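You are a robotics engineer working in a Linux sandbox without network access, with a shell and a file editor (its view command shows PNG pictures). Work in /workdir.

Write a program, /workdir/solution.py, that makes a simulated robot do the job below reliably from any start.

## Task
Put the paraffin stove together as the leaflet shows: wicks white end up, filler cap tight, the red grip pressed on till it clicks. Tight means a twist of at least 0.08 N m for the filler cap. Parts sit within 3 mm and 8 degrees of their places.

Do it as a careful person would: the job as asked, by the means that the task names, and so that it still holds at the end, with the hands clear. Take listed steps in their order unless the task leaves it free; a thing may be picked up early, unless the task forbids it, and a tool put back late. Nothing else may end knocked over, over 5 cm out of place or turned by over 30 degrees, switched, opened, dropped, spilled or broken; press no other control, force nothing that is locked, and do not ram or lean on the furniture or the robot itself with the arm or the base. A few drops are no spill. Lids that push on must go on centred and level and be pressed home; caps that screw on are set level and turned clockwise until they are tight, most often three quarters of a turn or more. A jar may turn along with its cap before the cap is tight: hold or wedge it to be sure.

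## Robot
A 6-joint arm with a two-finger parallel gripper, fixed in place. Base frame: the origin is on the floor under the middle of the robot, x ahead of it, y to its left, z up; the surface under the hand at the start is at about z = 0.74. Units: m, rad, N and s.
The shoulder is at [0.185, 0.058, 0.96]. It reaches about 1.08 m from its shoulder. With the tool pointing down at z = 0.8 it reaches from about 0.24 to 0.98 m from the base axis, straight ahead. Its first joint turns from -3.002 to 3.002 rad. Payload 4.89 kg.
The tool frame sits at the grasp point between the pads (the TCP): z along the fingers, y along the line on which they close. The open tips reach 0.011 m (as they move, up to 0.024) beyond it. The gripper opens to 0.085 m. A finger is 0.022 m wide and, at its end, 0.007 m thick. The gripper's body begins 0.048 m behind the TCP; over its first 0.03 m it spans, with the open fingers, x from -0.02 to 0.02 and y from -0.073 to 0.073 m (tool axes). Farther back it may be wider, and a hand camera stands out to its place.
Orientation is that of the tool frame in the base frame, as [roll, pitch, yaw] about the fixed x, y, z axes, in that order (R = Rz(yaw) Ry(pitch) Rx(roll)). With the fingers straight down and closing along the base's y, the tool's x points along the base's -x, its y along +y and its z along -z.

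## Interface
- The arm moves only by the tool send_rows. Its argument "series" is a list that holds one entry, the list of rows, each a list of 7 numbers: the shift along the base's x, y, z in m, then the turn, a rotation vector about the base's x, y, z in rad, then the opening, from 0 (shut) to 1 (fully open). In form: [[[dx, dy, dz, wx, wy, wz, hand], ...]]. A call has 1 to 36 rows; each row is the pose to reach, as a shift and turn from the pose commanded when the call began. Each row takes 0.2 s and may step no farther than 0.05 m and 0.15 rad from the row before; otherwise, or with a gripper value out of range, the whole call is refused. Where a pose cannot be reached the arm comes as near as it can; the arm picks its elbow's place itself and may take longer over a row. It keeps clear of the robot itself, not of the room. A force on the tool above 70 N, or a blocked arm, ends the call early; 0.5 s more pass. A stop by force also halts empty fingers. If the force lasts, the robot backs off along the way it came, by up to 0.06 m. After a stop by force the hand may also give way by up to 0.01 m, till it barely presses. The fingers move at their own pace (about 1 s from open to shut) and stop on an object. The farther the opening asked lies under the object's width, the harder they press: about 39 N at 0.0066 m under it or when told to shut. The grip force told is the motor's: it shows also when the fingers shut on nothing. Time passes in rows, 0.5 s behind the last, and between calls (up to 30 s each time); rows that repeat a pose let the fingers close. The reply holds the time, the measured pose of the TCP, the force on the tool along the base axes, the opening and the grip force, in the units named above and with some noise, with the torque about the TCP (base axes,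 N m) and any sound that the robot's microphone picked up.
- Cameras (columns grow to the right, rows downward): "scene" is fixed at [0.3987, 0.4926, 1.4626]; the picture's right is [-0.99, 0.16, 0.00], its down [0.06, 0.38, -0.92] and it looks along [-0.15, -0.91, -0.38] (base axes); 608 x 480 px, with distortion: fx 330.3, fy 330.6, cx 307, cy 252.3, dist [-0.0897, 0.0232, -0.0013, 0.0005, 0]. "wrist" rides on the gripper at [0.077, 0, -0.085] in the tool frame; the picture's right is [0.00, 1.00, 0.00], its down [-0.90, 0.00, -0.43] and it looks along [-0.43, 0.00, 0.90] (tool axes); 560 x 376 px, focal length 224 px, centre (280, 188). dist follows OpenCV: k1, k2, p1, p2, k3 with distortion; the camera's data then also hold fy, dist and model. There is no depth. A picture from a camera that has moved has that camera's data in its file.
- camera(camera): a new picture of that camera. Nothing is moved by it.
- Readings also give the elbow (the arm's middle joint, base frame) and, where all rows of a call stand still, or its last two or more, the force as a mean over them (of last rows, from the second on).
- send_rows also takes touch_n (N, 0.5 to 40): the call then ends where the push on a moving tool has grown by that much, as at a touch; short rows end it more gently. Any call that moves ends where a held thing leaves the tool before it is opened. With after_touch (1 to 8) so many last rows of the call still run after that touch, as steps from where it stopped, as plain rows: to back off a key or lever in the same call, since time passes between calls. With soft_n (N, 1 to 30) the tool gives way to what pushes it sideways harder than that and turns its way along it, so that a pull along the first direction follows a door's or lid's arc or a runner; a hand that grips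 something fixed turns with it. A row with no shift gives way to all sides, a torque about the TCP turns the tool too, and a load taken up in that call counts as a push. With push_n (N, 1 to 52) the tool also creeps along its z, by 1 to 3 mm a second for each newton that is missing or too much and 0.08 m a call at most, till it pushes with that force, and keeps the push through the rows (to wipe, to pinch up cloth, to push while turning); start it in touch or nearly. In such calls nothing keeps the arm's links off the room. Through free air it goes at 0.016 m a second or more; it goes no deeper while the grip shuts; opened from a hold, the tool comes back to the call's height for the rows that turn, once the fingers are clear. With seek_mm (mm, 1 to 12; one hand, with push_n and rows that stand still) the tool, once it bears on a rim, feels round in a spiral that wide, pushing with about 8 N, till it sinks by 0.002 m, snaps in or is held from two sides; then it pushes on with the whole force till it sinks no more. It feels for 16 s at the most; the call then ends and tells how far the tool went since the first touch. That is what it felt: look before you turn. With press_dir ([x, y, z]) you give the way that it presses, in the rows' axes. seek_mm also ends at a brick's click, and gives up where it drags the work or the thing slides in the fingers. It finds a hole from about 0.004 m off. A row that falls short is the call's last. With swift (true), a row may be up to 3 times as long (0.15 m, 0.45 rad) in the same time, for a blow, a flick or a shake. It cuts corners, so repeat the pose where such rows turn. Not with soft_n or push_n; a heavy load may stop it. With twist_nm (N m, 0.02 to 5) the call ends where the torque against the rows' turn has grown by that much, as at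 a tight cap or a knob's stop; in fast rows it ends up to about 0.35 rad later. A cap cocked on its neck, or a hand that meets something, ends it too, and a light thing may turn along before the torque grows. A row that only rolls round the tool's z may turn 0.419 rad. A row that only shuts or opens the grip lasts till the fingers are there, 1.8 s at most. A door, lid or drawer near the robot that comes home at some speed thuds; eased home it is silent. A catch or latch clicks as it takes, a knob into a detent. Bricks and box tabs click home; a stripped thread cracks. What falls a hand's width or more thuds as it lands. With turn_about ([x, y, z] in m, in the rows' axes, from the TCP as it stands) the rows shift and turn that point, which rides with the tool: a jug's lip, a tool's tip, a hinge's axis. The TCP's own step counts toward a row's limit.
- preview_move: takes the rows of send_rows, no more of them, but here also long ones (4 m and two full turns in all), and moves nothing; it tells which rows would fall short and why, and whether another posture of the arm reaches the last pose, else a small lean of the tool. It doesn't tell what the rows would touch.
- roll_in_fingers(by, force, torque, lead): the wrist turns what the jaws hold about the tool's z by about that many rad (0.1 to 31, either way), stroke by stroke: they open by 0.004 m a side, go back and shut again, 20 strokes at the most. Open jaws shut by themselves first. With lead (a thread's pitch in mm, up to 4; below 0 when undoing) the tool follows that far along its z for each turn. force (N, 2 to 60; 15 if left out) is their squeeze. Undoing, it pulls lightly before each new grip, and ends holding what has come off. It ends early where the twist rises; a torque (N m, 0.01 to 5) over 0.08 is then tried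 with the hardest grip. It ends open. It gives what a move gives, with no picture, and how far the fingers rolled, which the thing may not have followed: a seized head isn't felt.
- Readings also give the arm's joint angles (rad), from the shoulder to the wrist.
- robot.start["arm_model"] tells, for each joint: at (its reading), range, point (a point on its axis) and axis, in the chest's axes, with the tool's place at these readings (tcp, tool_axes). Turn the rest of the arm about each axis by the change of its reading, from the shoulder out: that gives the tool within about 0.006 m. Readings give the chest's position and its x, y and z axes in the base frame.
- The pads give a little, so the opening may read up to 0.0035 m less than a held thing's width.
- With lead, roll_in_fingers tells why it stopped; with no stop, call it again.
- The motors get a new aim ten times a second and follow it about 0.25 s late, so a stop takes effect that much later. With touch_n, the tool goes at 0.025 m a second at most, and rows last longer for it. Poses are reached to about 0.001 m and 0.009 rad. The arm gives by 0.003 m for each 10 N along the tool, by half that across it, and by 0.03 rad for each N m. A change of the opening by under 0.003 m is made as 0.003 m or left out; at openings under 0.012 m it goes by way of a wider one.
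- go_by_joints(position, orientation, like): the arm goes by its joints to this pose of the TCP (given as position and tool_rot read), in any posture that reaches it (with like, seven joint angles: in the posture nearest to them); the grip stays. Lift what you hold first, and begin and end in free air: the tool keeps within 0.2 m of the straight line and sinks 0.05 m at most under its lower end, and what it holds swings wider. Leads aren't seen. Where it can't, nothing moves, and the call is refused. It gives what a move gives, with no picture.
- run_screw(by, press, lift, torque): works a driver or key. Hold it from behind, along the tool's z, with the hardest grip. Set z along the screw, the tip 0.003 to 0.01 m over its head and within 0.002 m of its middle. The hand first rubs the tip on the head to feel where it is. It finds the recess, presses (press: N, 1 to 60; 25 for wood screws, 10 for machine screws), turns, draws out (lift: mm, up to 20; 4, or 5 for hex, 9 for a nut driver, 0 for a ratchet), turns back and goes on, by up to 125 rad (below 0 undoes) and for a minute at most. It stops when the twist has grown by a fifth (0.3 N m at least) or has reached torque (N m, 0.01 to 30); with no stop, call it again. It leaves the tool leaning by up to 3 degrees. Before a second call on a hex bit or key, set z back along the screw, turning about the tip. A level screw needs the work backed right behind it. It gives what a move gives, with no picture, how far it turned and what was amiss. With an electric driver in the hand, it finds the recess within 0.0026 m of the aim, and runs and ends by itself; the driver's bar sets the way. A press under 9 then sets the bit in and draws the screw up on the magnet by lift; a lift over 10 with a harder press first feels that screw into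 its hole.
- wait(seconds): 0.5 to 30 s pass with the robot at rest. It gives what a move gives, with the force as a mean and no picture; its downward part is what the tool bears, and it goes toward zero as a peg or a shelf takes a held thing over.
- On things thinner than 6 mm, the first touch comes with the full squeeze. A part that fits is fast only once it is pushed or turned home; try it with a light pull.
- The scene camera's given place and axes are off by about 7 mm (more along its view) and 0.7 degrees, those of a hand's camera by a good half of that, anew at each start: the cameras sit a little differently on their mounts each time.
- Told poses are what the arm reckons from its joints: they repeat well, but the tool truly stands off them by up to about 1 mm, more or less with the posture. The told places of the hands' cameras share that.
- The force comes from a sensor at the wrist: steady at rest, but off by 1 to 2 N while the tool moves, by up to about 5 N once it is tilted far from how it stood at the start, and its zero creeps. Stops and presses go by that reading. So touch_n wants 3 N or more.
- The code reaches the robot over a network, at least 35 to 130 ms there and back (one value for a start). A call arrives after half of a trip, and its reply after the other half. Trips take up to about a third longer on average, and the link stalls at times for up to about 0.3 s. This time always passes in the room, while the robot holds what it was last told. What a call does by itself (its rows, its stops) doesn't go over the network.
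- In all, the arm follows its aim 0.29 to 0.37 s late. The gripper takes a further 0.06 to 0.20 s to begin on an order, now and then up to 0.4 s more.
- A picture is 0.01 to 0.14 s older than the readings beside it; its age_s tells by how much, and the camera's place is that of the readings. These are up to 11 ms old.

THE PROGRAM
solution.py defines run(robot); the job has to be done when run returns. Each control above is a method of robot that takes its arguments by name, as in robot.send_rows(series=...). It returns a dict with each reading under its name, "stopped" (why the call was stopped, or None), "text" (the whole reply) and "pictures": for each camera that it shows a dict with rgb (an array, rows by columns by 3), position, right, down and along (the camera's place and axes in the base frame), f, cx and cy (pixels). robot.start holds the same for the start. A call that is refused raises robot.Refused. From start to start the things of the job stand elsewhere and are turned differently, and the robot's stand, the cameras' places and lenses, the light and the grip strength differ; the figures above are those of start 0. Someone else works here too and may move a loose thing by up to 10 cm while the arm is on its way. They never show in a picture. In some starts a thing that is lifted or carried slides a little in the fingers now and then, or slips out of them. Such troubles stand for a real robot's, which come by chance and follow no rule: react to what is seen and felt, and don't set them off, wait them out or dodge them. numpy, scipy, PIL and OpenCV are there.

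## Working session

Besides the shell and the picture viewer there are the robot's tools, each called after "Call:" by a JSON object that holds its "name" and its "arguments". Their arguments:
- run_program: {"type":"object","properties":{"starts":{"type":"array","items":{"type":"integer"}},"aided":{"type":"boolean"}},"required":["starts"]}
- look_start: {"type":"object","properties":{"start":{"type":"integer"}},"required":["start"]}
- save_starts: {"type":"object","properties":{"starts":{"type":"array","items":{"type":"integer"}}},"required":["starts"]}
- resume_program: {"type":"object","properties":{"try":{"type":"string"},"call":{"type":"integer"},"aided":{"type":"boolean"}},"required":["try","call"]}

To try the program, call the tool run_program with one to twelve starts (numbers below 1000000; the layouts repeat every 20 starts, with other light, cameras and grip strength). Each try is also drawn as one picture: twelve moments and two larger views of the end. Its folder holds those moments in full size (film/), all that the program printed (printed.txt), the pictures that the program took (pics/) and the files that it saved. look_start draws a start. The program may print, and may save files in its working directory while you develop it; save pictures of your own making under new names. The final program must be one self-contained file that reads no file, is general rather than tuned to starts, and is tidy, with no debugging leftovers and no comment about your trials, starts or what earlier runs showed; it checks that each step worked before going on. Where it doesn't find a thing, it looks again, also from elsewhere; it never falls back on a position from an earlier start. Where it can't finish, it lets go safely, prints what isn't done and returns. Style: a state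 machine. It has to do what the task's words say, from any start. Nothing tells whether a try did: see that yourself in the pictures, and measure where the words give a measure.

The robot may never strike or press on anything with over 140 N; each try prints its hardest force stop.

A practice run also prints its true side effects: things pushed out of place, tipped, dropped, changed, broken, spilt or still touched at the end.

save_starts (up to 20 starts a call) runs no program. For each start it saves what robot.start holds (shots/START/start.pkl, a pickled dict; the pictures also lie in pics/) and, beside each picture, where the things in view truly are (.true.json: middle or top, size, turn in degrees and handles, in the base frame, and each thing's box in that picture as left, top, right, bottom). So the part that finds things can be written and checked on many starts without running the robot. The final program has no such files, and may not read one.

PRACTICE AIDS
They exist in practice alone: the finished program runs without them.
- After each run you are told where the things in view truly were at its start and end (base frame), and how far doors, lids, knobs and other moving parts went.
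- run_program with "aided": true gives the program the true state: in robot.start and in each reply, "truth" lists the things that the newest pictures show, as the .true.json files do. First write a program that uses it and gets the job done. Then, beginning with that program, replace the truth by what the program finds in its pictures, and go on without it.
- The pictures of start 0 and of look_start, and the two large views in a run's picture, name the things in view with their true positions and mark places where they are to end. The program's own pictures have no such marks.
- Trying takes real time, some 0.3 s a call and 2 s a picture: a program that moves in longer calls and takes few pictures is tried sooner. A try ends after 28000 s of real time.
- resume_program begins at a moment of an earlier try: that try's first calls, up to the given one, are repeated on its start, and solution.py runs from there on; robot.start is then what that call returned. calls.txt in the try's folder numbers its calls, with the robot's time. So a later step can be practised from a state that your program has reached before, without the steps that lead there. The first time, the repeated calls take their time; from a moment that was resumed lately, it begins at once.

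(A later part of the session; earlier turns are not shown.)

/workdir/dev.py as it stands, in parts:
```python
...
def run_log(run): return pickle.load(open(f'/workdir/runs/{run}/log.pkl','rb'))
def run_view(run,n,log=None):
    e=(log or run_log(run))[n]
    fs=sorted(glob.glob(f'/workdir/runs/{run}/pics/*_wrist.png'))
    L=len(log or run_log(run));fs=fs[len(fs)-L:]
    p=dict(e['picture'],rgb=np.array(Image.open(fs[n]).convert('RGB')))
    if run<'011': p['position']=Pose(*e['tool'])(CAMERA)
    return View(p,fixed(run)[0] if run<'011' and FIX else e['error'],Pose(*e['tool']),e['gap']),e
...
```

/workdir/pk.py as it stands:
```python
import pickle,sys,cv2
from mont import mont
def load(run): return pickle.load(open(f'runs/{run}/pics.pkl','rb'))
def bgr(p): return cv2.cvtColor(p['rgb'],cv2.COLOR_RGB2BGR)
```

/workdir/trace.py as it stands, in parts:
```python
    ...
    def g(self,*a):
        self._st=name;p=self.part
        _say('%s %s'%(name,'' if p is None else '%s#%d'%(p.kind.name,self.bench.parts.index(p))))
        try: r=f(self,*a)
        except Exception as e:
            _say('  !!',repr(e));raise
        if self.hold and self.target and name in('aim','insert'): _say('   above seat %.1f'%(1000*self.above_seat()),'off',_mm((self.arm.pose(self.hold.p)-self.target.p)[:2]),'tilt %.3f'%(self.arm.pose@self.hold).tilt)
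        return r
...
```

Call:
{"name": "run_program", "arguments": {"starts": [40,41,42,43,44,45,46,47,48,49,50,51], "aided": true}}

```text
start 40: the program ran to its end; ended at 427 s after 231 calls; force stops 0; side effects: none; picture: runs/011_start40/film.png
truly, at the start (base frame, m): stove wick middle [0.641, -0.182, 0.77], turned -135.0 degrees; stove wick middle [0.62, -0.203, 0.77], turned -135.0 degrees; stove wick middle [0.599, -0.224, 0.77], turned -135.0 degrees; stove wick middle [0.578, -0.245, 0.77], turned -135.0 degrees; stove wick middle [0.617, -0.158, 0.77], turned -135.0 degrees; stove wick middle [0.596, -0.179, 0.77], turned -135.0 degrees; stove wick middle [0.575, -0.2, 0.77], turned -135.0 degrees; stove wick middle [0.554, -0.221, 0.77], turned -135.0 degrees; small pierced sleeve middle [0.319, -0.607, 0.777], turned -149.0 degrees; large pierced sleeve middle [0.229, -0.849, 0.78], turned -41.0 degrees; heat shield middle [0.425, -0.765, 0.789], turned -137.0 degrees; flame spreader middle [0.149, -0.75, 0.753], turned 137.0 degrees; stove post middle [0.745, -0.123, 0.816], turned -135.0 degrees; stove post middle [0.771, -0.148, 0.816], turned -135.0 degrees; stove post middle [0.796, -0.174, 0.816], turned -135.0 degrees; pot ring middle [0.762, -0.353, 0.75], turned -124.0 degrees
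truly, at the end (base frame, m): stove wick middle [0.537, -0.519, 0.824], turned -165.0 degrees; stove wick middle [0.503, -0.519, 0.824], turned -180.0 degrees; stove wick middle [0.479, -0.494, 0.824], turned 160.0 degrees; stove wick middle [0.578, -0.245, 0.77], turned -135.0 degrees; stove wick middle [0.502, -0.436, 0.824], turned -165.0 degrees; stove wick middle [0.528, -0.35, 0.746], turned 95.0 degrees; stove wick middle [0.575, -0.2, 0.77], turned -135.0 degrees; stove wick middle [0.554, -0.221, 0.77], turned -135.0 degrees; small pierced sleeve middle [0.327, -0.604, 0.777], turned -150.0 degrees; large pierced sleeve middle [0.06, -0.657, 0.78], turned -158.0 degrees; heat shield middle [0.445, -0.751, 0.789], turned -136.0 degrees; flame spreader middle [0.521, -0.478, 0.849], turned 180.0 degrees; stove post middle [0.745, -0.123, 0.816], turned -135.0 degrees; stove post middle [0.771, -0.148, 0.816], turned -135.0 degrees; stove post middle [0.796, -0.174, 0.816], turned -135.0 degrees; pot ring middle [0.761, -0.352, 0.75], turned -124.0 degrees

start 41: the program ran to its end; ended at 482 s after 250 calls; force stops 0; side effects: none; picture: runs/011_start41/film.png
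truly, at the start (base frame, m): stove wick middle [0.606, -0.217, 0.77], turned -135.0 degrees; stove wick middle [0.585, -0.238, 0.77], turned -135.0 degrees; stove wick middle [0.564, -0.26, 0.77], turned -135.0 degrees; stove wick middle [0.542, -0.281, 0.77], turned -135.0 degrees; stove wick middle [0.582, -0.193, 0.77], turned -135.0 degrees; stove wick middle [0.561, -0.214, 0.77], turned -135.0 degrees; stove wick middle [0.54, -0.235, 0.77], turned -135.0 degrees; stove wick middle [0.518, -0.257, 0.77], turned -135.0 degrees; small pierced sleeve middle [0.306, -0.639, 0.777], turned -137.0 degrees; large pierced sleeve middle [0.235, -0.88, 0.78], turned 33.0 degrees; heat shield middle [0.387, -0.769, 0.789], turned -140.0 degrees; flame spreader middle [0.181, -0.713, 0.753], turned 12.0 degrees; stove post middle [0.71, -0.158, 0.816], turned -135.0 degrees; stove post middle [0.735, -0.184, 0.816], turned -135.0 degrees; stove post middle [0.761, -0.209, 0.816], turned -135.0 degrees; pot ring middle [0.68, -0.346, 0.75], turned 138.0 degrees
truly, at the end (base frame, m): stove wick middle [0.501, -0.554, 0.824], turned -165.0 degrees; stove wick middle [0.585, -0.238, 0.77], turned -142.0 degrees; stove wick middle [0.443, -0.53, 0.825], turned 156.0 degrees; stove wick middle [0.267, -0.441, 0.746], turned -119.0 degrees; stove wick middle [0.467, -0.471, 0.824], turned -143.0 degrees; stove wick middle [0.464, -0.454, 0.835], turned 105.0 degrees; stove wick middle [0.54, -0.235, 0.77], turned -135.0 degrees; stove wick middle [0.518, -0.257, 0.77], turned -135.0 degrees; small pierced sleeve middle [0.462, -0.521, 0.871], turned -110.0 degrees; large pierced sleeve middle [0.107, -0.913, 0.78], turned -140.0 degrees; heat shield middle [0.436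, -0.702, 0.814], turned -143.0 degrees; flame spreader middle [0.303, -0.632, 0.753], turned 16.0 degrees; stove post middle [0.71, -0.158, 0.816], turned -135.0 degrees; stove post middle [0.735, -0.184, 0.816], turned -135.0 degrees; stove post middle [0.761, -0.209, 0.816], turned -135.0 degrees; pot ring middle [0.569, -0.439, 0.812], turned 141.0 degrees

start 42: the program ran to its end; ended at 401 s after 217 calls; force stops 0; side effects: none; picture: runs/011_start42/film.png
truly, at the start (base frame, m): stove wick middle [0.677, -0.146, 0.77], turned -135.0 degrees; stove wick middle [0.655, -0.168, 0.77], turned -135.0 degrees; stove wick middle [0.634, -0.189, 0.77], turned -135.0 degrees; stove wick middle [0.613, -0.21, 0.77], turned -135.0 degrees; stove wick middle [0.653, -0.122, 0.77], turned -135.0 degrees; stove wick middle [0.631, -0.144, 0.77], turned -135.0 degrees; stove wick middle [0.61, -0.165, 0.77], turned -135.0 degrees; stove wick middle [0.589, -0.186, 0.77], turned -135.0 degrees; small pierced sleeve middle [0.341, -0.528, 0.777], turned -132.0 degrees; large pierced sleeve middle [0.182, -0.78, 0.78], turned 96.0 degrees; heat shield middle [0.461, -0.743, 0.789], turned -132.0 degrees; flame spreader middle [0.314, -0.656, 0.753], turned 123.0 degrees; stove post middle [0.781, -0.088, 0.816], turned -135.0 degrees; stove post middle [0.806, -0.113, 0.816], turned -135.0 degrees; stove post middle [0.832, -0.139, 0.816], turned -135.0 degrees; pot ring middle [0.811, -0.344, 0.75], turned -130.0 degrees
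truly, at the end (base frame, m): stove wick middle [0.677, -0.146, 0.77], turned -135.0 degrees; stove wick middle [0.655, -0.168, 0.77], turned -135.0 degrees; stove wick middle [0.619, -0.158, 0.767], turned -156.0 degrees; stove wick middle [0.545, -0.323, 0.825], turned 159.0 degrees; stove wick middle [0.682, -0.208, 0.746], turned 68.0 degrees; stove wick middle [0.626, -0.342, 0.824], turned 152.0 degrees; stove wick middle [0.618, -0.376, 0.824], turned -156.0 degrees; small pierced sleeve middle [0.559, -0.339, 0.871], turned -115.0 degrees; large pierced sleeve middle [0.31, -0.66, 0.78], turned 110.0 degrees; heat shield middle [0.488, -0.553, 0.821], turned -14.0 degrees; flame spreader middle [0.578, -0.507, 0.753], turned 161.0 degrees; stove post middle [0.781, -0.088, 0.816], turned -135.0 degrees; stove post middle [0.806, -0.113, 0.816], turned -135.0 degrees; stove post middle [0.832, -0.139, 0.816], turned -135.0 degrees; pot ring middle [0.813, -0.343, 0.75], turned -129.0 degrees; filler cap middle [0.179, -0.581, 0.748], turned -22.0 degrees
approach: the large sleeve is not where it was

start 43: the program ran to its end; ended at 602 s after 348 calls; force stops 0; side effects: ps wick6 on the floor; picture: runs/011_start43/film.png
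truly, at the start (base frame, m): stove wick middle [0.747, -0.076, 0.77], turned -135.0 degrees; stove wick middle [0.726, -0.097, 0.77], turned -135.0 degrees; stove wick middle [0.705, -0.118, 0.77], turned -135.0 degrees; stove wick middle [0.684, -0.139, 0.77], turned -135.0 degrees; stove wick middle [0.723, -0.052, 0.77], turned -135.0 degrees; stove wick middle [0.702, -0.073, 0.77], turned -135.0 degrees; stove wick middle [0.681, -0.094, 0.77], turned -135.0 degrees; stove wick middle [0.66, -0.115, 0.77], turned -135.0 degrees; small pierced sleeve middle [0.411, -0.475, 0.777], turned -126.0 degrees; large pierced sleeve middle [0.29, -0.73, 0.78], turned -100.0 degrees; heat shield middle [0.484, -0.611, 0.789], turned 47.0 degrees; flame spreader middle [0.289, -0.503, 0.753], turned 46.0 degrees; stove post middle [0.851, -0.017, 0.816], turned -135.0 degrees; stove post middle [0.877, -0.042, 0.816], turned -135.0 degrees; stove post middle [0.902, -0.068, 0.816], turned -135.0 degrees; pot ring middle [0.874, -0.233, 0.75], turned -142.0 degrees
truly, at the end (base frame, m): stove wick middle [0.661, -0.407, 0.824], turned -164.0 degrees; stove wick middle [0.626, -0.408, 0.825], turned -164.0 degrees; stove wick middle [0.613, -0.347, 0.835], turned 161.0 degrees; stove wick middle [0.6, -0.349, 0.825], turned 168.0 degrees; stove wick middle [0.723, -0.052, 0.77], turned -135.0 degrees; stove wick middle [0.659, -0.324, 0.824], turned -175.0 degrees; stove wick middle [0.66, -0.115, 0.77], turned -135.0 degrees; small pierced sleeve middle [0.709, -0.348, 0.869], turned -74.0 degrees; large pierced sleeve middle [0.286, -0.723, 0.78], turned -102.0 degrees; heat shield middle [0.633, -0.37, 0.91], turned 70.0 degrees; flame spreader middle [0.631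, -0.372, 0.856], turned 73.0 degrees; stove post middle [0.851, -0.017, 0.816], turned -135.0 degrees; stove post middle [0.643, -0.177, 0.748], turned -97.0 degrees; stove post middle [0.83, -0.274, 0.748], turned 135.0 degrees; pot ring middle [0.875, -0.232, 0.75], turned -141.0 degrees; filler cap middle [0.323, -0.401, 0.748], turned 0.0 degrees
insert: the small sleeve doesn't go into its seat
carry: stopped in row 7: the held thing left the tool; the commanded pose is now the measured one
aim: the heat shield met something on its way down

start 44: the program ran to its end; ended at 447 s after 230 calls; force stops 0; side effects: ps spreader on the floor; picture: runs/011_start44/film.png
truly, at the start (base frame, m): stove wick middle [0.677, -0.076, 0.77], turned -135.0 degrees; stove wick middle [0.655, -0.097, 0.77], turned -135.0 degrees; stove wick middle [0.634, -0.118, 0.77], turned -135.0 degrees; stove wick middle [0.613, -0.139, 0.77], turned -135.0 degrees; stove wick middle [0.653, -0.052, 0.77], turned -135.0 degrees; stove wick middle [0.631, -0.073, 0.77], turned -135.0 degrees; stove wick middle [0.61, -0.094, 0.77], turned -135.0 degrees; stove wick middle [0.589, -0.115, 0.77], turned -135.0 degrees; small pierced sleeve middle [0.375, -0.482, 0.777], turned -142.0 degrees; large pierced sleeve middle [0.316, -0.738, 0.78], turned -139.0 degrees; heat shield middle [0.462, -0.635, 0.789], turned -134.0 degrees; flame spreader middle [0.238, -0.456, 0.753], turned -77.0 degrees; stove post middle [0.781, -0.017, 0.816], turned -135.0 degrees; stove post middle [0.806, -0.042, 0.816], turned -135.0 degrees; stove post middle [0.832, -0.068, 0.816], turned -135.0 degrees; pot ring middle [0.84, -0.28, 0.75], turned -135.0 degrees
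truly, at the end (base frame, m): stove wick middle [0.588, -0.205, 0.745], turned 109.0 degrees; stove wick middle [0.538, -0.413, 0.824], turned 180.0 degrees; stove wick middle [0.634, -0.118, 0.77], turned -135.0 degrees; stove wick middle [0.514, -0.354, 0.824], turned 165.0 degrees; stove wick middle [0.538, -0.33, 0.825], turned 149.0 degrees; stove wick middle [0.631, -0.073, 0.77], turned -135.0 degrees; stove wick middle [0.603, -0.224, 0.751], turned -144.0 degrees; stove wick middle [0.597, -0.389, 0.824], turned 150.0 degrees; small pierced sleeve middle [0.395, -0.541, 0.772], turned 114.0 degrees; large pierced sleeve middle [0.283, -0.75, 0.78], turned -136.0 degrees; heat shield middle [0.462, -0.636, 0.789], turned -134.0 degrees; stove post middle [0.781, -0.017, 0.816], turned -135.0 degrees; stove post middle [0.806, -0.042, 0.816], turned -135.0 degrees; stove post middle [0.832, -0.068, 0.816], turned -135.0 degrees; pot ring middle [0.805, -0.292, 0.75], turned -134.0 degrees; filler cap middle [0.325, -0.401, 0.748], turned -43.0 degrees

start 45: the program ran to its end; ended at 552 s after 278 calls; force stops 0; side effects: none; picture: runs/011_start45/film.png
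truly, at the start (base frame, m): stove wick middle [0.712, -0.323, 0.77], turned -135.0 degrees; stove wick middle [0.691, -0.344, 0.77], turned -135.0 degrees; stove wick middle [0.67, -0.366, 0.77], turned -135.0 degrees; stove wick middle [0.648, -0.387, 0.77], turned -135.0 degrees; stove wick middle [0.688, -0.299, 0.77], turned -135.0 degrees; stove wick middle [0.667, -0.32, 0.77], turned -135.0 degrees; stove wick middle [0.646, -0.342, 0.77], turned -135.0 degrees; stove wick middle [0.624, -0.363, 0.77], turned -135.0 degrees; small pierced sleeve middle [0.414, -0.739, 0.777], turned -157.0 degrees; large pierced sleeve middle [0.318, -0.969, 0.78], turned 114.0 degrees; heat shield middle [0.488, -0.883, 0.789], turned -137.0 degrees; flame spreader middle [0.247, -0.825, 0.753], turned 125.0 degrees; stove post middle [0.816, -0.264, 0.816], turned -135.0 degrees; stove post middle [0.841, -0.29, 0.816], turned -135.0 degrees; stove post middle [0.867, -0.315, 0.816], turned -135.0 degrees; pot ring middle [0.836, -0.498, 0.75], turned -149.0 degrees
truly, at the end (base frame, m): stove wick middle [0.742, -0.3, 0.758], turned 3.0 degrees; stove wick middle [0.691, -0.344, 0.77], turned -135.0 degrees; stove wick middle [0.549, -0.636, 0.824], turned 151.0 degrees; stove wick middle [0.649, -0.387, 0.77], turned -135.0 degrees; stove wick middle [0.573, -0.578, 0.824], turned -150.0 degrees; stove wick middle [0.646, -0.342, 0.77], turned -135.0 degrees; small pierced sleeve middle [0.59, -0.619, 0.867], turned -142.0 degrees; large pierced sleeve middle [0.59, -0.619, 0.87], turned 144.0 degrees; heat shield middle [0.59, -0.618, 0.879], turned -46.0 degrees; flame spreader middle [0.591, -0.619, 0.911], turned 154.0 degrees; stove post middle [0.619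, -0.426, 0.748], turned -122.0 degrees; stove post middle [0.685, -0.483, 0.777], turned -26.0 degrees; stove post middle [0.854, -0.653, 0.748], turned 170.0 degrees; pot ring middle [0.642, -0.569, 0.899], turned -79.0 degrees; filler cap middle [0.555, -0.751, 0.809], turned -103.0 degrees; lever grip middle [0.639, -0.462, 0.752], turned 107.0 degrees

start 46: the program ran to its end; ended at 466 s after 252 calls; force stops 0; side effects: none; picture: runs/011_start46/film.png
truly, at the start (base frame, m): stove wick middle [0.818, -0.147, 0.77], turned -135.0 degrees; stove wick middle [0.797, -0.168, 0.77], turned -135.0 degrees; stove wick middle [0.776, -0.189, 0.77], turned -135.0 degrees; stove wick middle [0.754, -0.21, 0.77], turned -135.0 degrees; stove wick middle [0.794, -0.122, 0.77], turned -135.0 degrees; stove wick middle [0.773, -0.144, 0.77], turned -135.0 degrees; stove wick middle [0.752, -0.165, 0.77], turned -135.0 degrees; stove wick middle [0.73, -0.186, 0.77], turned -135.0 degrees; small pierced sleeve middle [0.495, -0.527, 0.777], turned 40.0 degrees; large pierced sleeve middle [0.352, -0.781, 0.78], turned 46.0 degrees; heat shield middle [0.588, -0.692, 0.789], turned -138.0 degrees; flame spreader middle [0.352, -0.608, 0.753], turned 144.0 degrees; stove post middle [0.922, -0.088, 0.816], turned -135.0 degrees; stove post middle [0.947, -0.113, 0.816], turned -135.0 degrees; stove post middle [0.973, -0.139, 0.816], turned -135.0 degrees; pot ring middle [0.89, -0.265, 0.75], turned -128.0 degrees
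truly, at the end (base frame, m): stove wick middle [0.818, -0.147, 0.77], turned -151.0 degrees; stove wick middle [0.679, -0.483, 0.824], turned -180.0 degrees; stove wick middle [0.775, -0.188, 0.77], turned -135.0 degrees; stove wick middle [0.655, -0.425, 0.825], turned 165.0 degrees; stove wick middle [0.794, -0.122, 0.77], turned -135.0 degrees; stove wick middle [0.759, -0.211, 0.768], turned 172.0 degrees; stove wick middle [0.738, -0.425, 0.825], turned -135.0 degrees; stove wick middle [0.756, -0.43, 0.836], turned 11.0 degrees; small pierced sleeve middle [0.489, -0.476, 0.772], turned -19.0 degrees; large pierced sleeve middle [0.443, -0.699, 0.78], turned 51.0 degrees; heat shield middle [0.618, -0.665, 0.789], turned -137.0 degrees; flame spreader middle [0.564, -0.542, 0.753], turned 149.0 degrees; stove post middle [0.922, -0.088, 0.816], turned -135.0 degrees; stove post middle [0.947, -0.113, 0.816], turned -135.0 degrees; stove post middle [0.973, -0.139, 0.816], turned -135.0 degrees; pot ring middle [0.853, -0.291, 0.75], turned -135.0 degrees

start 47: the program ran to its end; ended at 515 s after 266 calls; force stops 0; side effects: none; picture: runs/011_start47/film.png
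truly, at the start (base frame, m): stove wick middle [0.677, -0.217, 0.77], turned -135.0 degrees; stove wick middle [0.655, -0.238, 0.77], turned -135.0 degrees; stove wick middle [0.634, -0.26, 0.77], turned -135.0 degrees; stove wick middle [0.613, -0.281, 0.77], turned -135.0 degrees; stove wick middle [0.653, -0.193, 0.77], turned -135.0 degrees; stove wick middle [0.631, -0.214, 0.77], turned -135.0 degrees; stove wick middle [0.61, -0.236, 0.77], turned -135.0 degrees; stove wick middle [0.589, -0.257, 0.77], turned -135.0 degrees; small pierced sleeve middle [0.402, -0.685, 0.777], turned -125.0 degrees; large pierced sleeve middle [0.176, -0.778, 0.78], turned -41.0 degrees; heat shield middle [0.464, -0.898, 0.789], turned -155.0 degrees; flame spreader middle [0.24, -0.651, 0.753], turned -141.0 degrees; stove post middle [0.781, -0.159, 0.816], turned -135.0 degrees; stove post middle [0.806, -0.184, 0.816], turned -135.0 degrees; stove post middle [0.832, -0.209, 0.816], turned -135.0 degrees; pot ring middle [0.773, -0.351, 0.75], turned -130.0 degrees
truly, at the end (base frame, m): stove wick middle [0.677, -0.217, 0.77], turned -135.0 degrees; stove wick middle [0.655, -0.238, 0.77], turned -132.0 degrees; stove wick middle [0.513, -0.53, 0.824], turned 150.0 degrees; stove wick middle [0.613, -0.281, 0.77], turned -120.0 degrees; stove wick middle [0.538, -0.471, 0.824], turned -165.0 degrees; stove wick middle [0.572, -0.471, 0.824], turned 165.0 degrees; stove wick middle [0.61, -0.236, 0.77], turned -135.0 degrees; stove wick middle [0.588, -0.257, 0.77], turned -142.0 degrees; small pierced sleeve middle [0.555, -0.513, 0.867], turned -111.0 degrees; large pierced sleeve middle [0.555, -0.513, 0.87], turned -10.0 degrees; heat shield middle [0.555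, -0.513, 0.879], turned -81.0 degrees; flame spreader middle [0.555, -0.513, 0.911], turned -111.0 degrees; stove post middle [0.781, -0.159, 0.816], turned -135.0 degrees; stove post middle [0.782, -0.179, 0.836], turned -167.0 degrees; stove post middle [0.772, -0.357, 0.748], turned 177.0 degrees; pot ring middle [0.652, -0.451, 0.832], turned -95.0 degrees
take: the fingers met something on the way down to the post
take: the fingers met something on the way down to the post

start 48: the program ran to its end; ended at 464 s after 251 calls; force stops 0; side effects: none; picture: runs/011_start48/film.png
truly, at the start (base frame, m): stove wick middle [0.712, -0.253, 0.77], turned -135.0 degrees; stove wick middle [0.691, -0.274, 0.77], turned -135.0 degrees; stove wick middle [0.67, -0.295, 0.77], turned -135.0 degrees; stove wick middle [0.648, -0.316, 0.77], turned -135.0 degrees; stove wick middle [0.688, -0.229, 0.77], turned -135.0 degrees; stove wick middle [0.667, -0.25, 0.77], turned -135.0 degrees; stove wick middle [0.646, -0.271, 0.77], turned -135.0 degrees; stove wick middle [0.624, -0.292, 0.77], turned -135.0 degrees; small pierced sleeve middle [0.199, -0.773, 0.777], turned 167.0 degrees; large pierced sleeve middle [0.312, -0.966, 0.78], turned 20.0 degrees; heat shield middle [0.498, -0.803, 0.789], turned -134.0 degrees; flame spreader middle [0.301, -0.667, 0.753], turned -117.0 degrees; stove post middle [0.816, -0.194, 0.816], turned -135.0 degrees; stove post middle [0.841, -0.219, 0.816], turned -135.0 degrees; stove post middle [0.867, -0.245, 0.816], turned -135.0 degrees; pot ring middle [0.834, -0.403, 0.75], turned -140.0 degrees
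truly, at the end (base frame, m): stove wick middle [0.712, -0.253, 0.77], turned -135.0 degrees; stove wick middle [0.573, -0.59, 0.824], turned 180.0 degrees; stove wick middle [0.67, -0.295, 0.77], turned -135.0 degrees; stove wick middle [0.532, -0.568, 0.841], turned 131.0 degrees; stove wick middle [0.573, -0.506, 0.825], turned -160.0 degrees; stove wick middle [0.592, -0.393, 0.746], turned -139.0 degrees; stove wick middle [0.632, -0.565, 0.825], turned 140.0 degrees; small pierced sleeve middle [0.369, -0.861, 0.773], turned 100.0 degrees; large pierced sleeve middle [0.582, -0.567, 0.881], turned 69.0 degrees; heat shield middle [0.484, -0.81, 0.789], turned -133.0 degrees; flame spreader middle [0.306, -0.662, 0.753], turned -116.0 degrees; stove post middle [0.816, -0.194, 0.816], turned -135.0 degrees; stove post middle [0.841, -0.219, 0.816], turned -135.0 degrees; stove post middle [0.867, -0.245, 0.816], turned -135.0 degrees; pot ring middle [0.833, -0.401, 0.75], turned -140.0 degrees; filler cap middle [0.555, -0.68, 0.809], turned -141.0 degrees

start 49: the program ran to its end; ended at 491 s after 254 calls; force stops 0; side effects: none; picture: runs/011_start49/film.png
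truly, at the start (base frame, m): stove wick middle [0.641, -0.182, 0.77], turned -135.0 degrees; stove wick middle [0.62, -0.203, 0.77], turned -135.0 degrees; stove wick middle [0.599, -0.224, 0.77], turned -135.0 degrees; stove wick middle [0.578, -0.245, 0.77], turned -135.0 degrees; stove wick middle [0.617, -0.158, 0.77], turned -135.0 degrees; stove wick middle [0.596, -0.179, 0.77], turned -135.0 degrees; stove wick middle [0.575, -0.2, 0.77], turned -135.0 degrees; stove wick middle [0.554, -0.221, 0.77], turned -135.0 degrees; small pierced sleeve middle [0.331, -0.614, 0.777], turned 18.0 degrees; large pierced sleeve middle [0.252, -0.832, 0.78], turned -128.0 degrees; heat shield middle [0.429, -0.727, 0.789], turned -131.0 degrees; flame spreader middle [0.24, -0.532, 0.753], turned 14.0 degrees; stove post middle [0.745, -0.123, 0.816], turned -135.0 degrees; stove post middle [0.771, -0.149, 0.816], turned -135.0 degrees; stove post middle [0.796, -0.174, 0.816], turned -135.0 degrees; pot ring middle [0.736, -0.344, 0.75], turned -127.0 degrees
truly, at the end (base frame, m): stove wick middle [0.448, -0.593, 0.824], turned -139.0 degrees; stove wick middle [0.464, -0.605, 0.835], turned 138.0 degrees; stove wick middle [0.599, -0.224, 0.77], turned -135.0 degrees; stove wick middle [0.564, -0.276, 0.77], turned -142.0 degrees; stove wick middle [0.554, -0.221, 0.77], turned -135.0 degrees; small pierced sleeve middle [0.306, -0.747, 0.773], turned -14.0 degrees; large pierced sleeve middle [0.407, -0.569, 0.874], turned -60.0 degrees; heat shield middle [0.441, -0.731, 0.817], turned -101.0 degrees; flame spreader middle [0.237, -0.532, 0.753], turned 8.0 degrees; stove post middle [0.745, -0.123, 0.816], turned -135.0 degrees; stove post middle [0.771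, -0.149, 0.816], turned -135.0 degrees; stove post middle [0.796, -0.174, 0.816], turned -135.0 degrees; pot ring middle [0.486, -0.409, 0.795], turned -102.0 degrees; filler cap middle [0.364, -0.687, 0.748], turned 79.0 degrees; lever grip middle [0.477, -0.282, 0.751], turned -63.0 degrees; stove tank middle [0.4, -0.567, 0.788], turned -109.0 degrees
approach: the small sleeve is not where it was

start 50: the program ran to its end; ended at 428 s after 230 calls; force stops 0; side effects: none; picture: runs/011_start50/film.png
truly, at the start (base frame, m): stove wick middle [0.712, -0.111, 0.77], turned -135.0 degrees; stove wick middle [0.691, -0.132, 0.77], turned -135.0 degrees; stove wick middle [0.67, -0.153, 0.77], turned -135.0 degrees; stove wick middle [0.648, -0.175, 0.77], turned -135.0 degrees; stove wick middle [0.688, -0.087, 0.77], turned -135.0 degrees; stove wick middle [0.667, -0.108, 0.77], turned -135.0 degrees; stove wick middle [0.646, -0.129, 0.77], turned -135.0 degrees; stove wick middle [0.624, -0.151, 0.77], turned -135.0 degrees; small pierced sleeve middle [0.695, -0.554, 0.777], turned 116.0 degrees; large pierced sleeve middle [0.23, -0.667, 0.78], turned 35.0 degrees; heat shield middle [0.482, -0.666, 0.789], turned -135.0 degrees; flame spreader middle [0.293, -0.462, 0.753], turned -168.0 degrees; stove post middle [0.816, -0.052, 0.816], turned -135.0 degrees; stove post middle [0.841, -0.078, 0.816], turned -135.0 degrees; stove post middle [0.867, -0.103, 0.816], turned -135.0 degrees; pot ring middle [0.859, -0.315, 0.75], turned -50.0 degrees
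truly, at the end (base frame, m): stove wick middle [0.607, -0.448, 0.824], turned -165.0 degrees; stove wick middle [0.69, -0.132, 0.77], turned -135.0 degrees; stove wick middle [0.574, -0.402, 0.841], turned -169.0 degrees; stove wick middle [0.648, -0.175, 0.77], turned -135.0 degrees; stove wick middle [0.573, -0.365, 0.824], turned 150.0 degrees; stove wick middle [0.667, -0.108, 0.77], turned -135.0 degrees; stove wick middle [0.632, -0.389, 0.824], turned 165.0 degrees; stove wick middle [0.624, -0.151, 0.77], turned -121.0 degrees; small pierced sleeve middle [0.695, -0.552, 0.777], turned 116.0 degrees; large pierced sleeve middle [0.35, -0.603, 0.78], turned 48.0 degrees; heat shield middle [0.614, -0.406, 0.881], turned -119.0 degrees; flame spreader middle [0.294, -0.46, 0.753], turned -162.0 degrees; stove post middle [0.816, -0.052, 0.816], turned -135.0 degrees; stove post middle [0.841, -0.078, 0.816], turned -135.0 degrees; stove post middle [0.867, -0.103, 0.816], turned -135.0 degrees; pot ring middle [0.82, -0.33, 0.75], turned -46.0 degrees

start 51: the program ran to its end; ended at 541 s after 289 calls; force stops 0; side effects: ps leg0 was dropped, not set down; ps leg1 was dropped, not set down; ps leg2 was dropped, not set down; ps ring was dropped, not set down; picture: runs/011_start51/film.png
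truly, at the start (base frame, m): stove wick middle [0.783, -0.111, 0.77], turned -135.0 degrees; stove wick middle [0.762, -0.132, 0.77], turned -135.0 degrees; stove wick middle [0.74, -0.153, 0.77], turned -135.0 degrees; stove wick middle [0.719, -0.175, 0.77], turned -135.0 degrees; stove wick middle [0.759, -0.087, 0.77], turned -135.0 degrees; stove wick middle [0.738, -0.108, 0.77], turned -135.0 degrees; stove wick middle [0.716, -0.129, 0.77], turned -135.0 degrees; stove wick middle [0.695, -0.151, 0.77], turned -135.0 degrees; small pierced sleeve middle [0.527, -0.561, 0.777], turned -131.0 degrees; large pierced sleeve middle [0.255, -0.712, 0.78], turned 135.0 degrees; heat shield middle [0.597, -0.74, 0.789], turned -133.0 degrees; flame spreader middle [0.422, -0.507, 0.753], turned 127.0 degrees; stove post middle [0.887, -0.052, 0.816], turned -135.0 degrees; stove post middle [0.912, -0.078, 0.816], turned -135.0 degrees; stove post middle [0.938, -0.103, 0.816], turned -135.0 degrees; pot ring middle [0.899, -0.285, 0.75], turned -123.0 degrees
truly, at the end (base frame, m): stove wick middle [0.762, -0.132, 0.77], turned -135.0 degrees; stove wick middle [0.664, -0.254, 0.746], turned 14.0 degrees; stove wick middle [0.719, -0.175, 0.77], turned -135.0 degrees; stove wick middle [0.766, -0.098, 0.768], turned 142.0 degrees; stove wick middle [0.678, -0.365, 0.824], turned 180.0 degrees; small pierced sleeve middle [0.661, -0.407, 0.867], turned -100.0 degrees; large pierced sleeve middle [0.661, -0.407, 0.87], turned 165.0 degrees; heat shield middle [0.66, -0.407, 0.879], turned -130.0 degrees; flame spreader middle [0.662, -0.407, 0.911], turned 157.0 degrees; stove post middle [0.843, -0.267, 0.754], turned 92.0 degrees; stove post middle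 [0.746, -0.207, 0.748], turned -51.0 degrees; stove post middle [0.832, -0.14, 0.748], turned -73.0 degrees; pot ring middle [0.802, -0.302, 0.784], turned -136.0 degrees; filler cap middle [0.506, -0.516, 0.748], turned -121.0 degrees; lever grip middle [0.452, -0.382, 0.752], turned -123.0 degrees; stove tank middle [0.645, -0.404, 0.788], turned -135.0 degrees
approach: the small sleeve is not where it was
approach: the flame spreader is not where it was
carry: the arm is not where it was sent
approach: the post is not where it was
```

```bash
cd /workdir && cat > drops.py <<'EOF'
exec(open('/workdir/dev.py').read())
import os,sys,collections
def cases(pattern='011*'):
    out=[]
    for d in sorted(glob.glob('runs/'+pattern)):
        run=os.path.basename(d);log=run_log(run);g=collections.defaultdict(list)
        for e in log:
            if e['state']=='lost' and 'centre' in e: g[e['part']].append(e['n'])
        out+=[(run,i,ns) for i,ns in g.items()]
    return out
def things(e):
    T=e['truth'];return T['things'] if isinstance(T,dict) else T
EOF
cat > t24.py <<'EOF'
exec(open('/workdir/drops.py').read())
C=cases();print(len(C))
def sheet(sel,name,cols=5):
    ims=[]
    for k,(run,i,ns) in enumerate(C):
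        if i not in sel: continue
        v,e=run_view(run,ns[0]);im=v.picture['rgb'][:260,100:460,::-1].copy()
        cv2.putText(im,f'{k} s{run[-2:]} #{i}',(3,14),0,.5,(0,0,255),1);ims.append(im)
    while len(ims)%cols: ims.append(ims[0]*0)
    cv2.imwrite(name,np.vstack([np.hstack(ims[i:i+cols]) for i in range(0,len(ims),cols)]))
sheet((0,1),'v/a.png');sheet(range(10,14),'v/b.png',6);sheet(range(14,18),'v/c.png');sheet(range(2,10),'v/d.png',6)
EOF
python3 t24.py
```

```text
106
```

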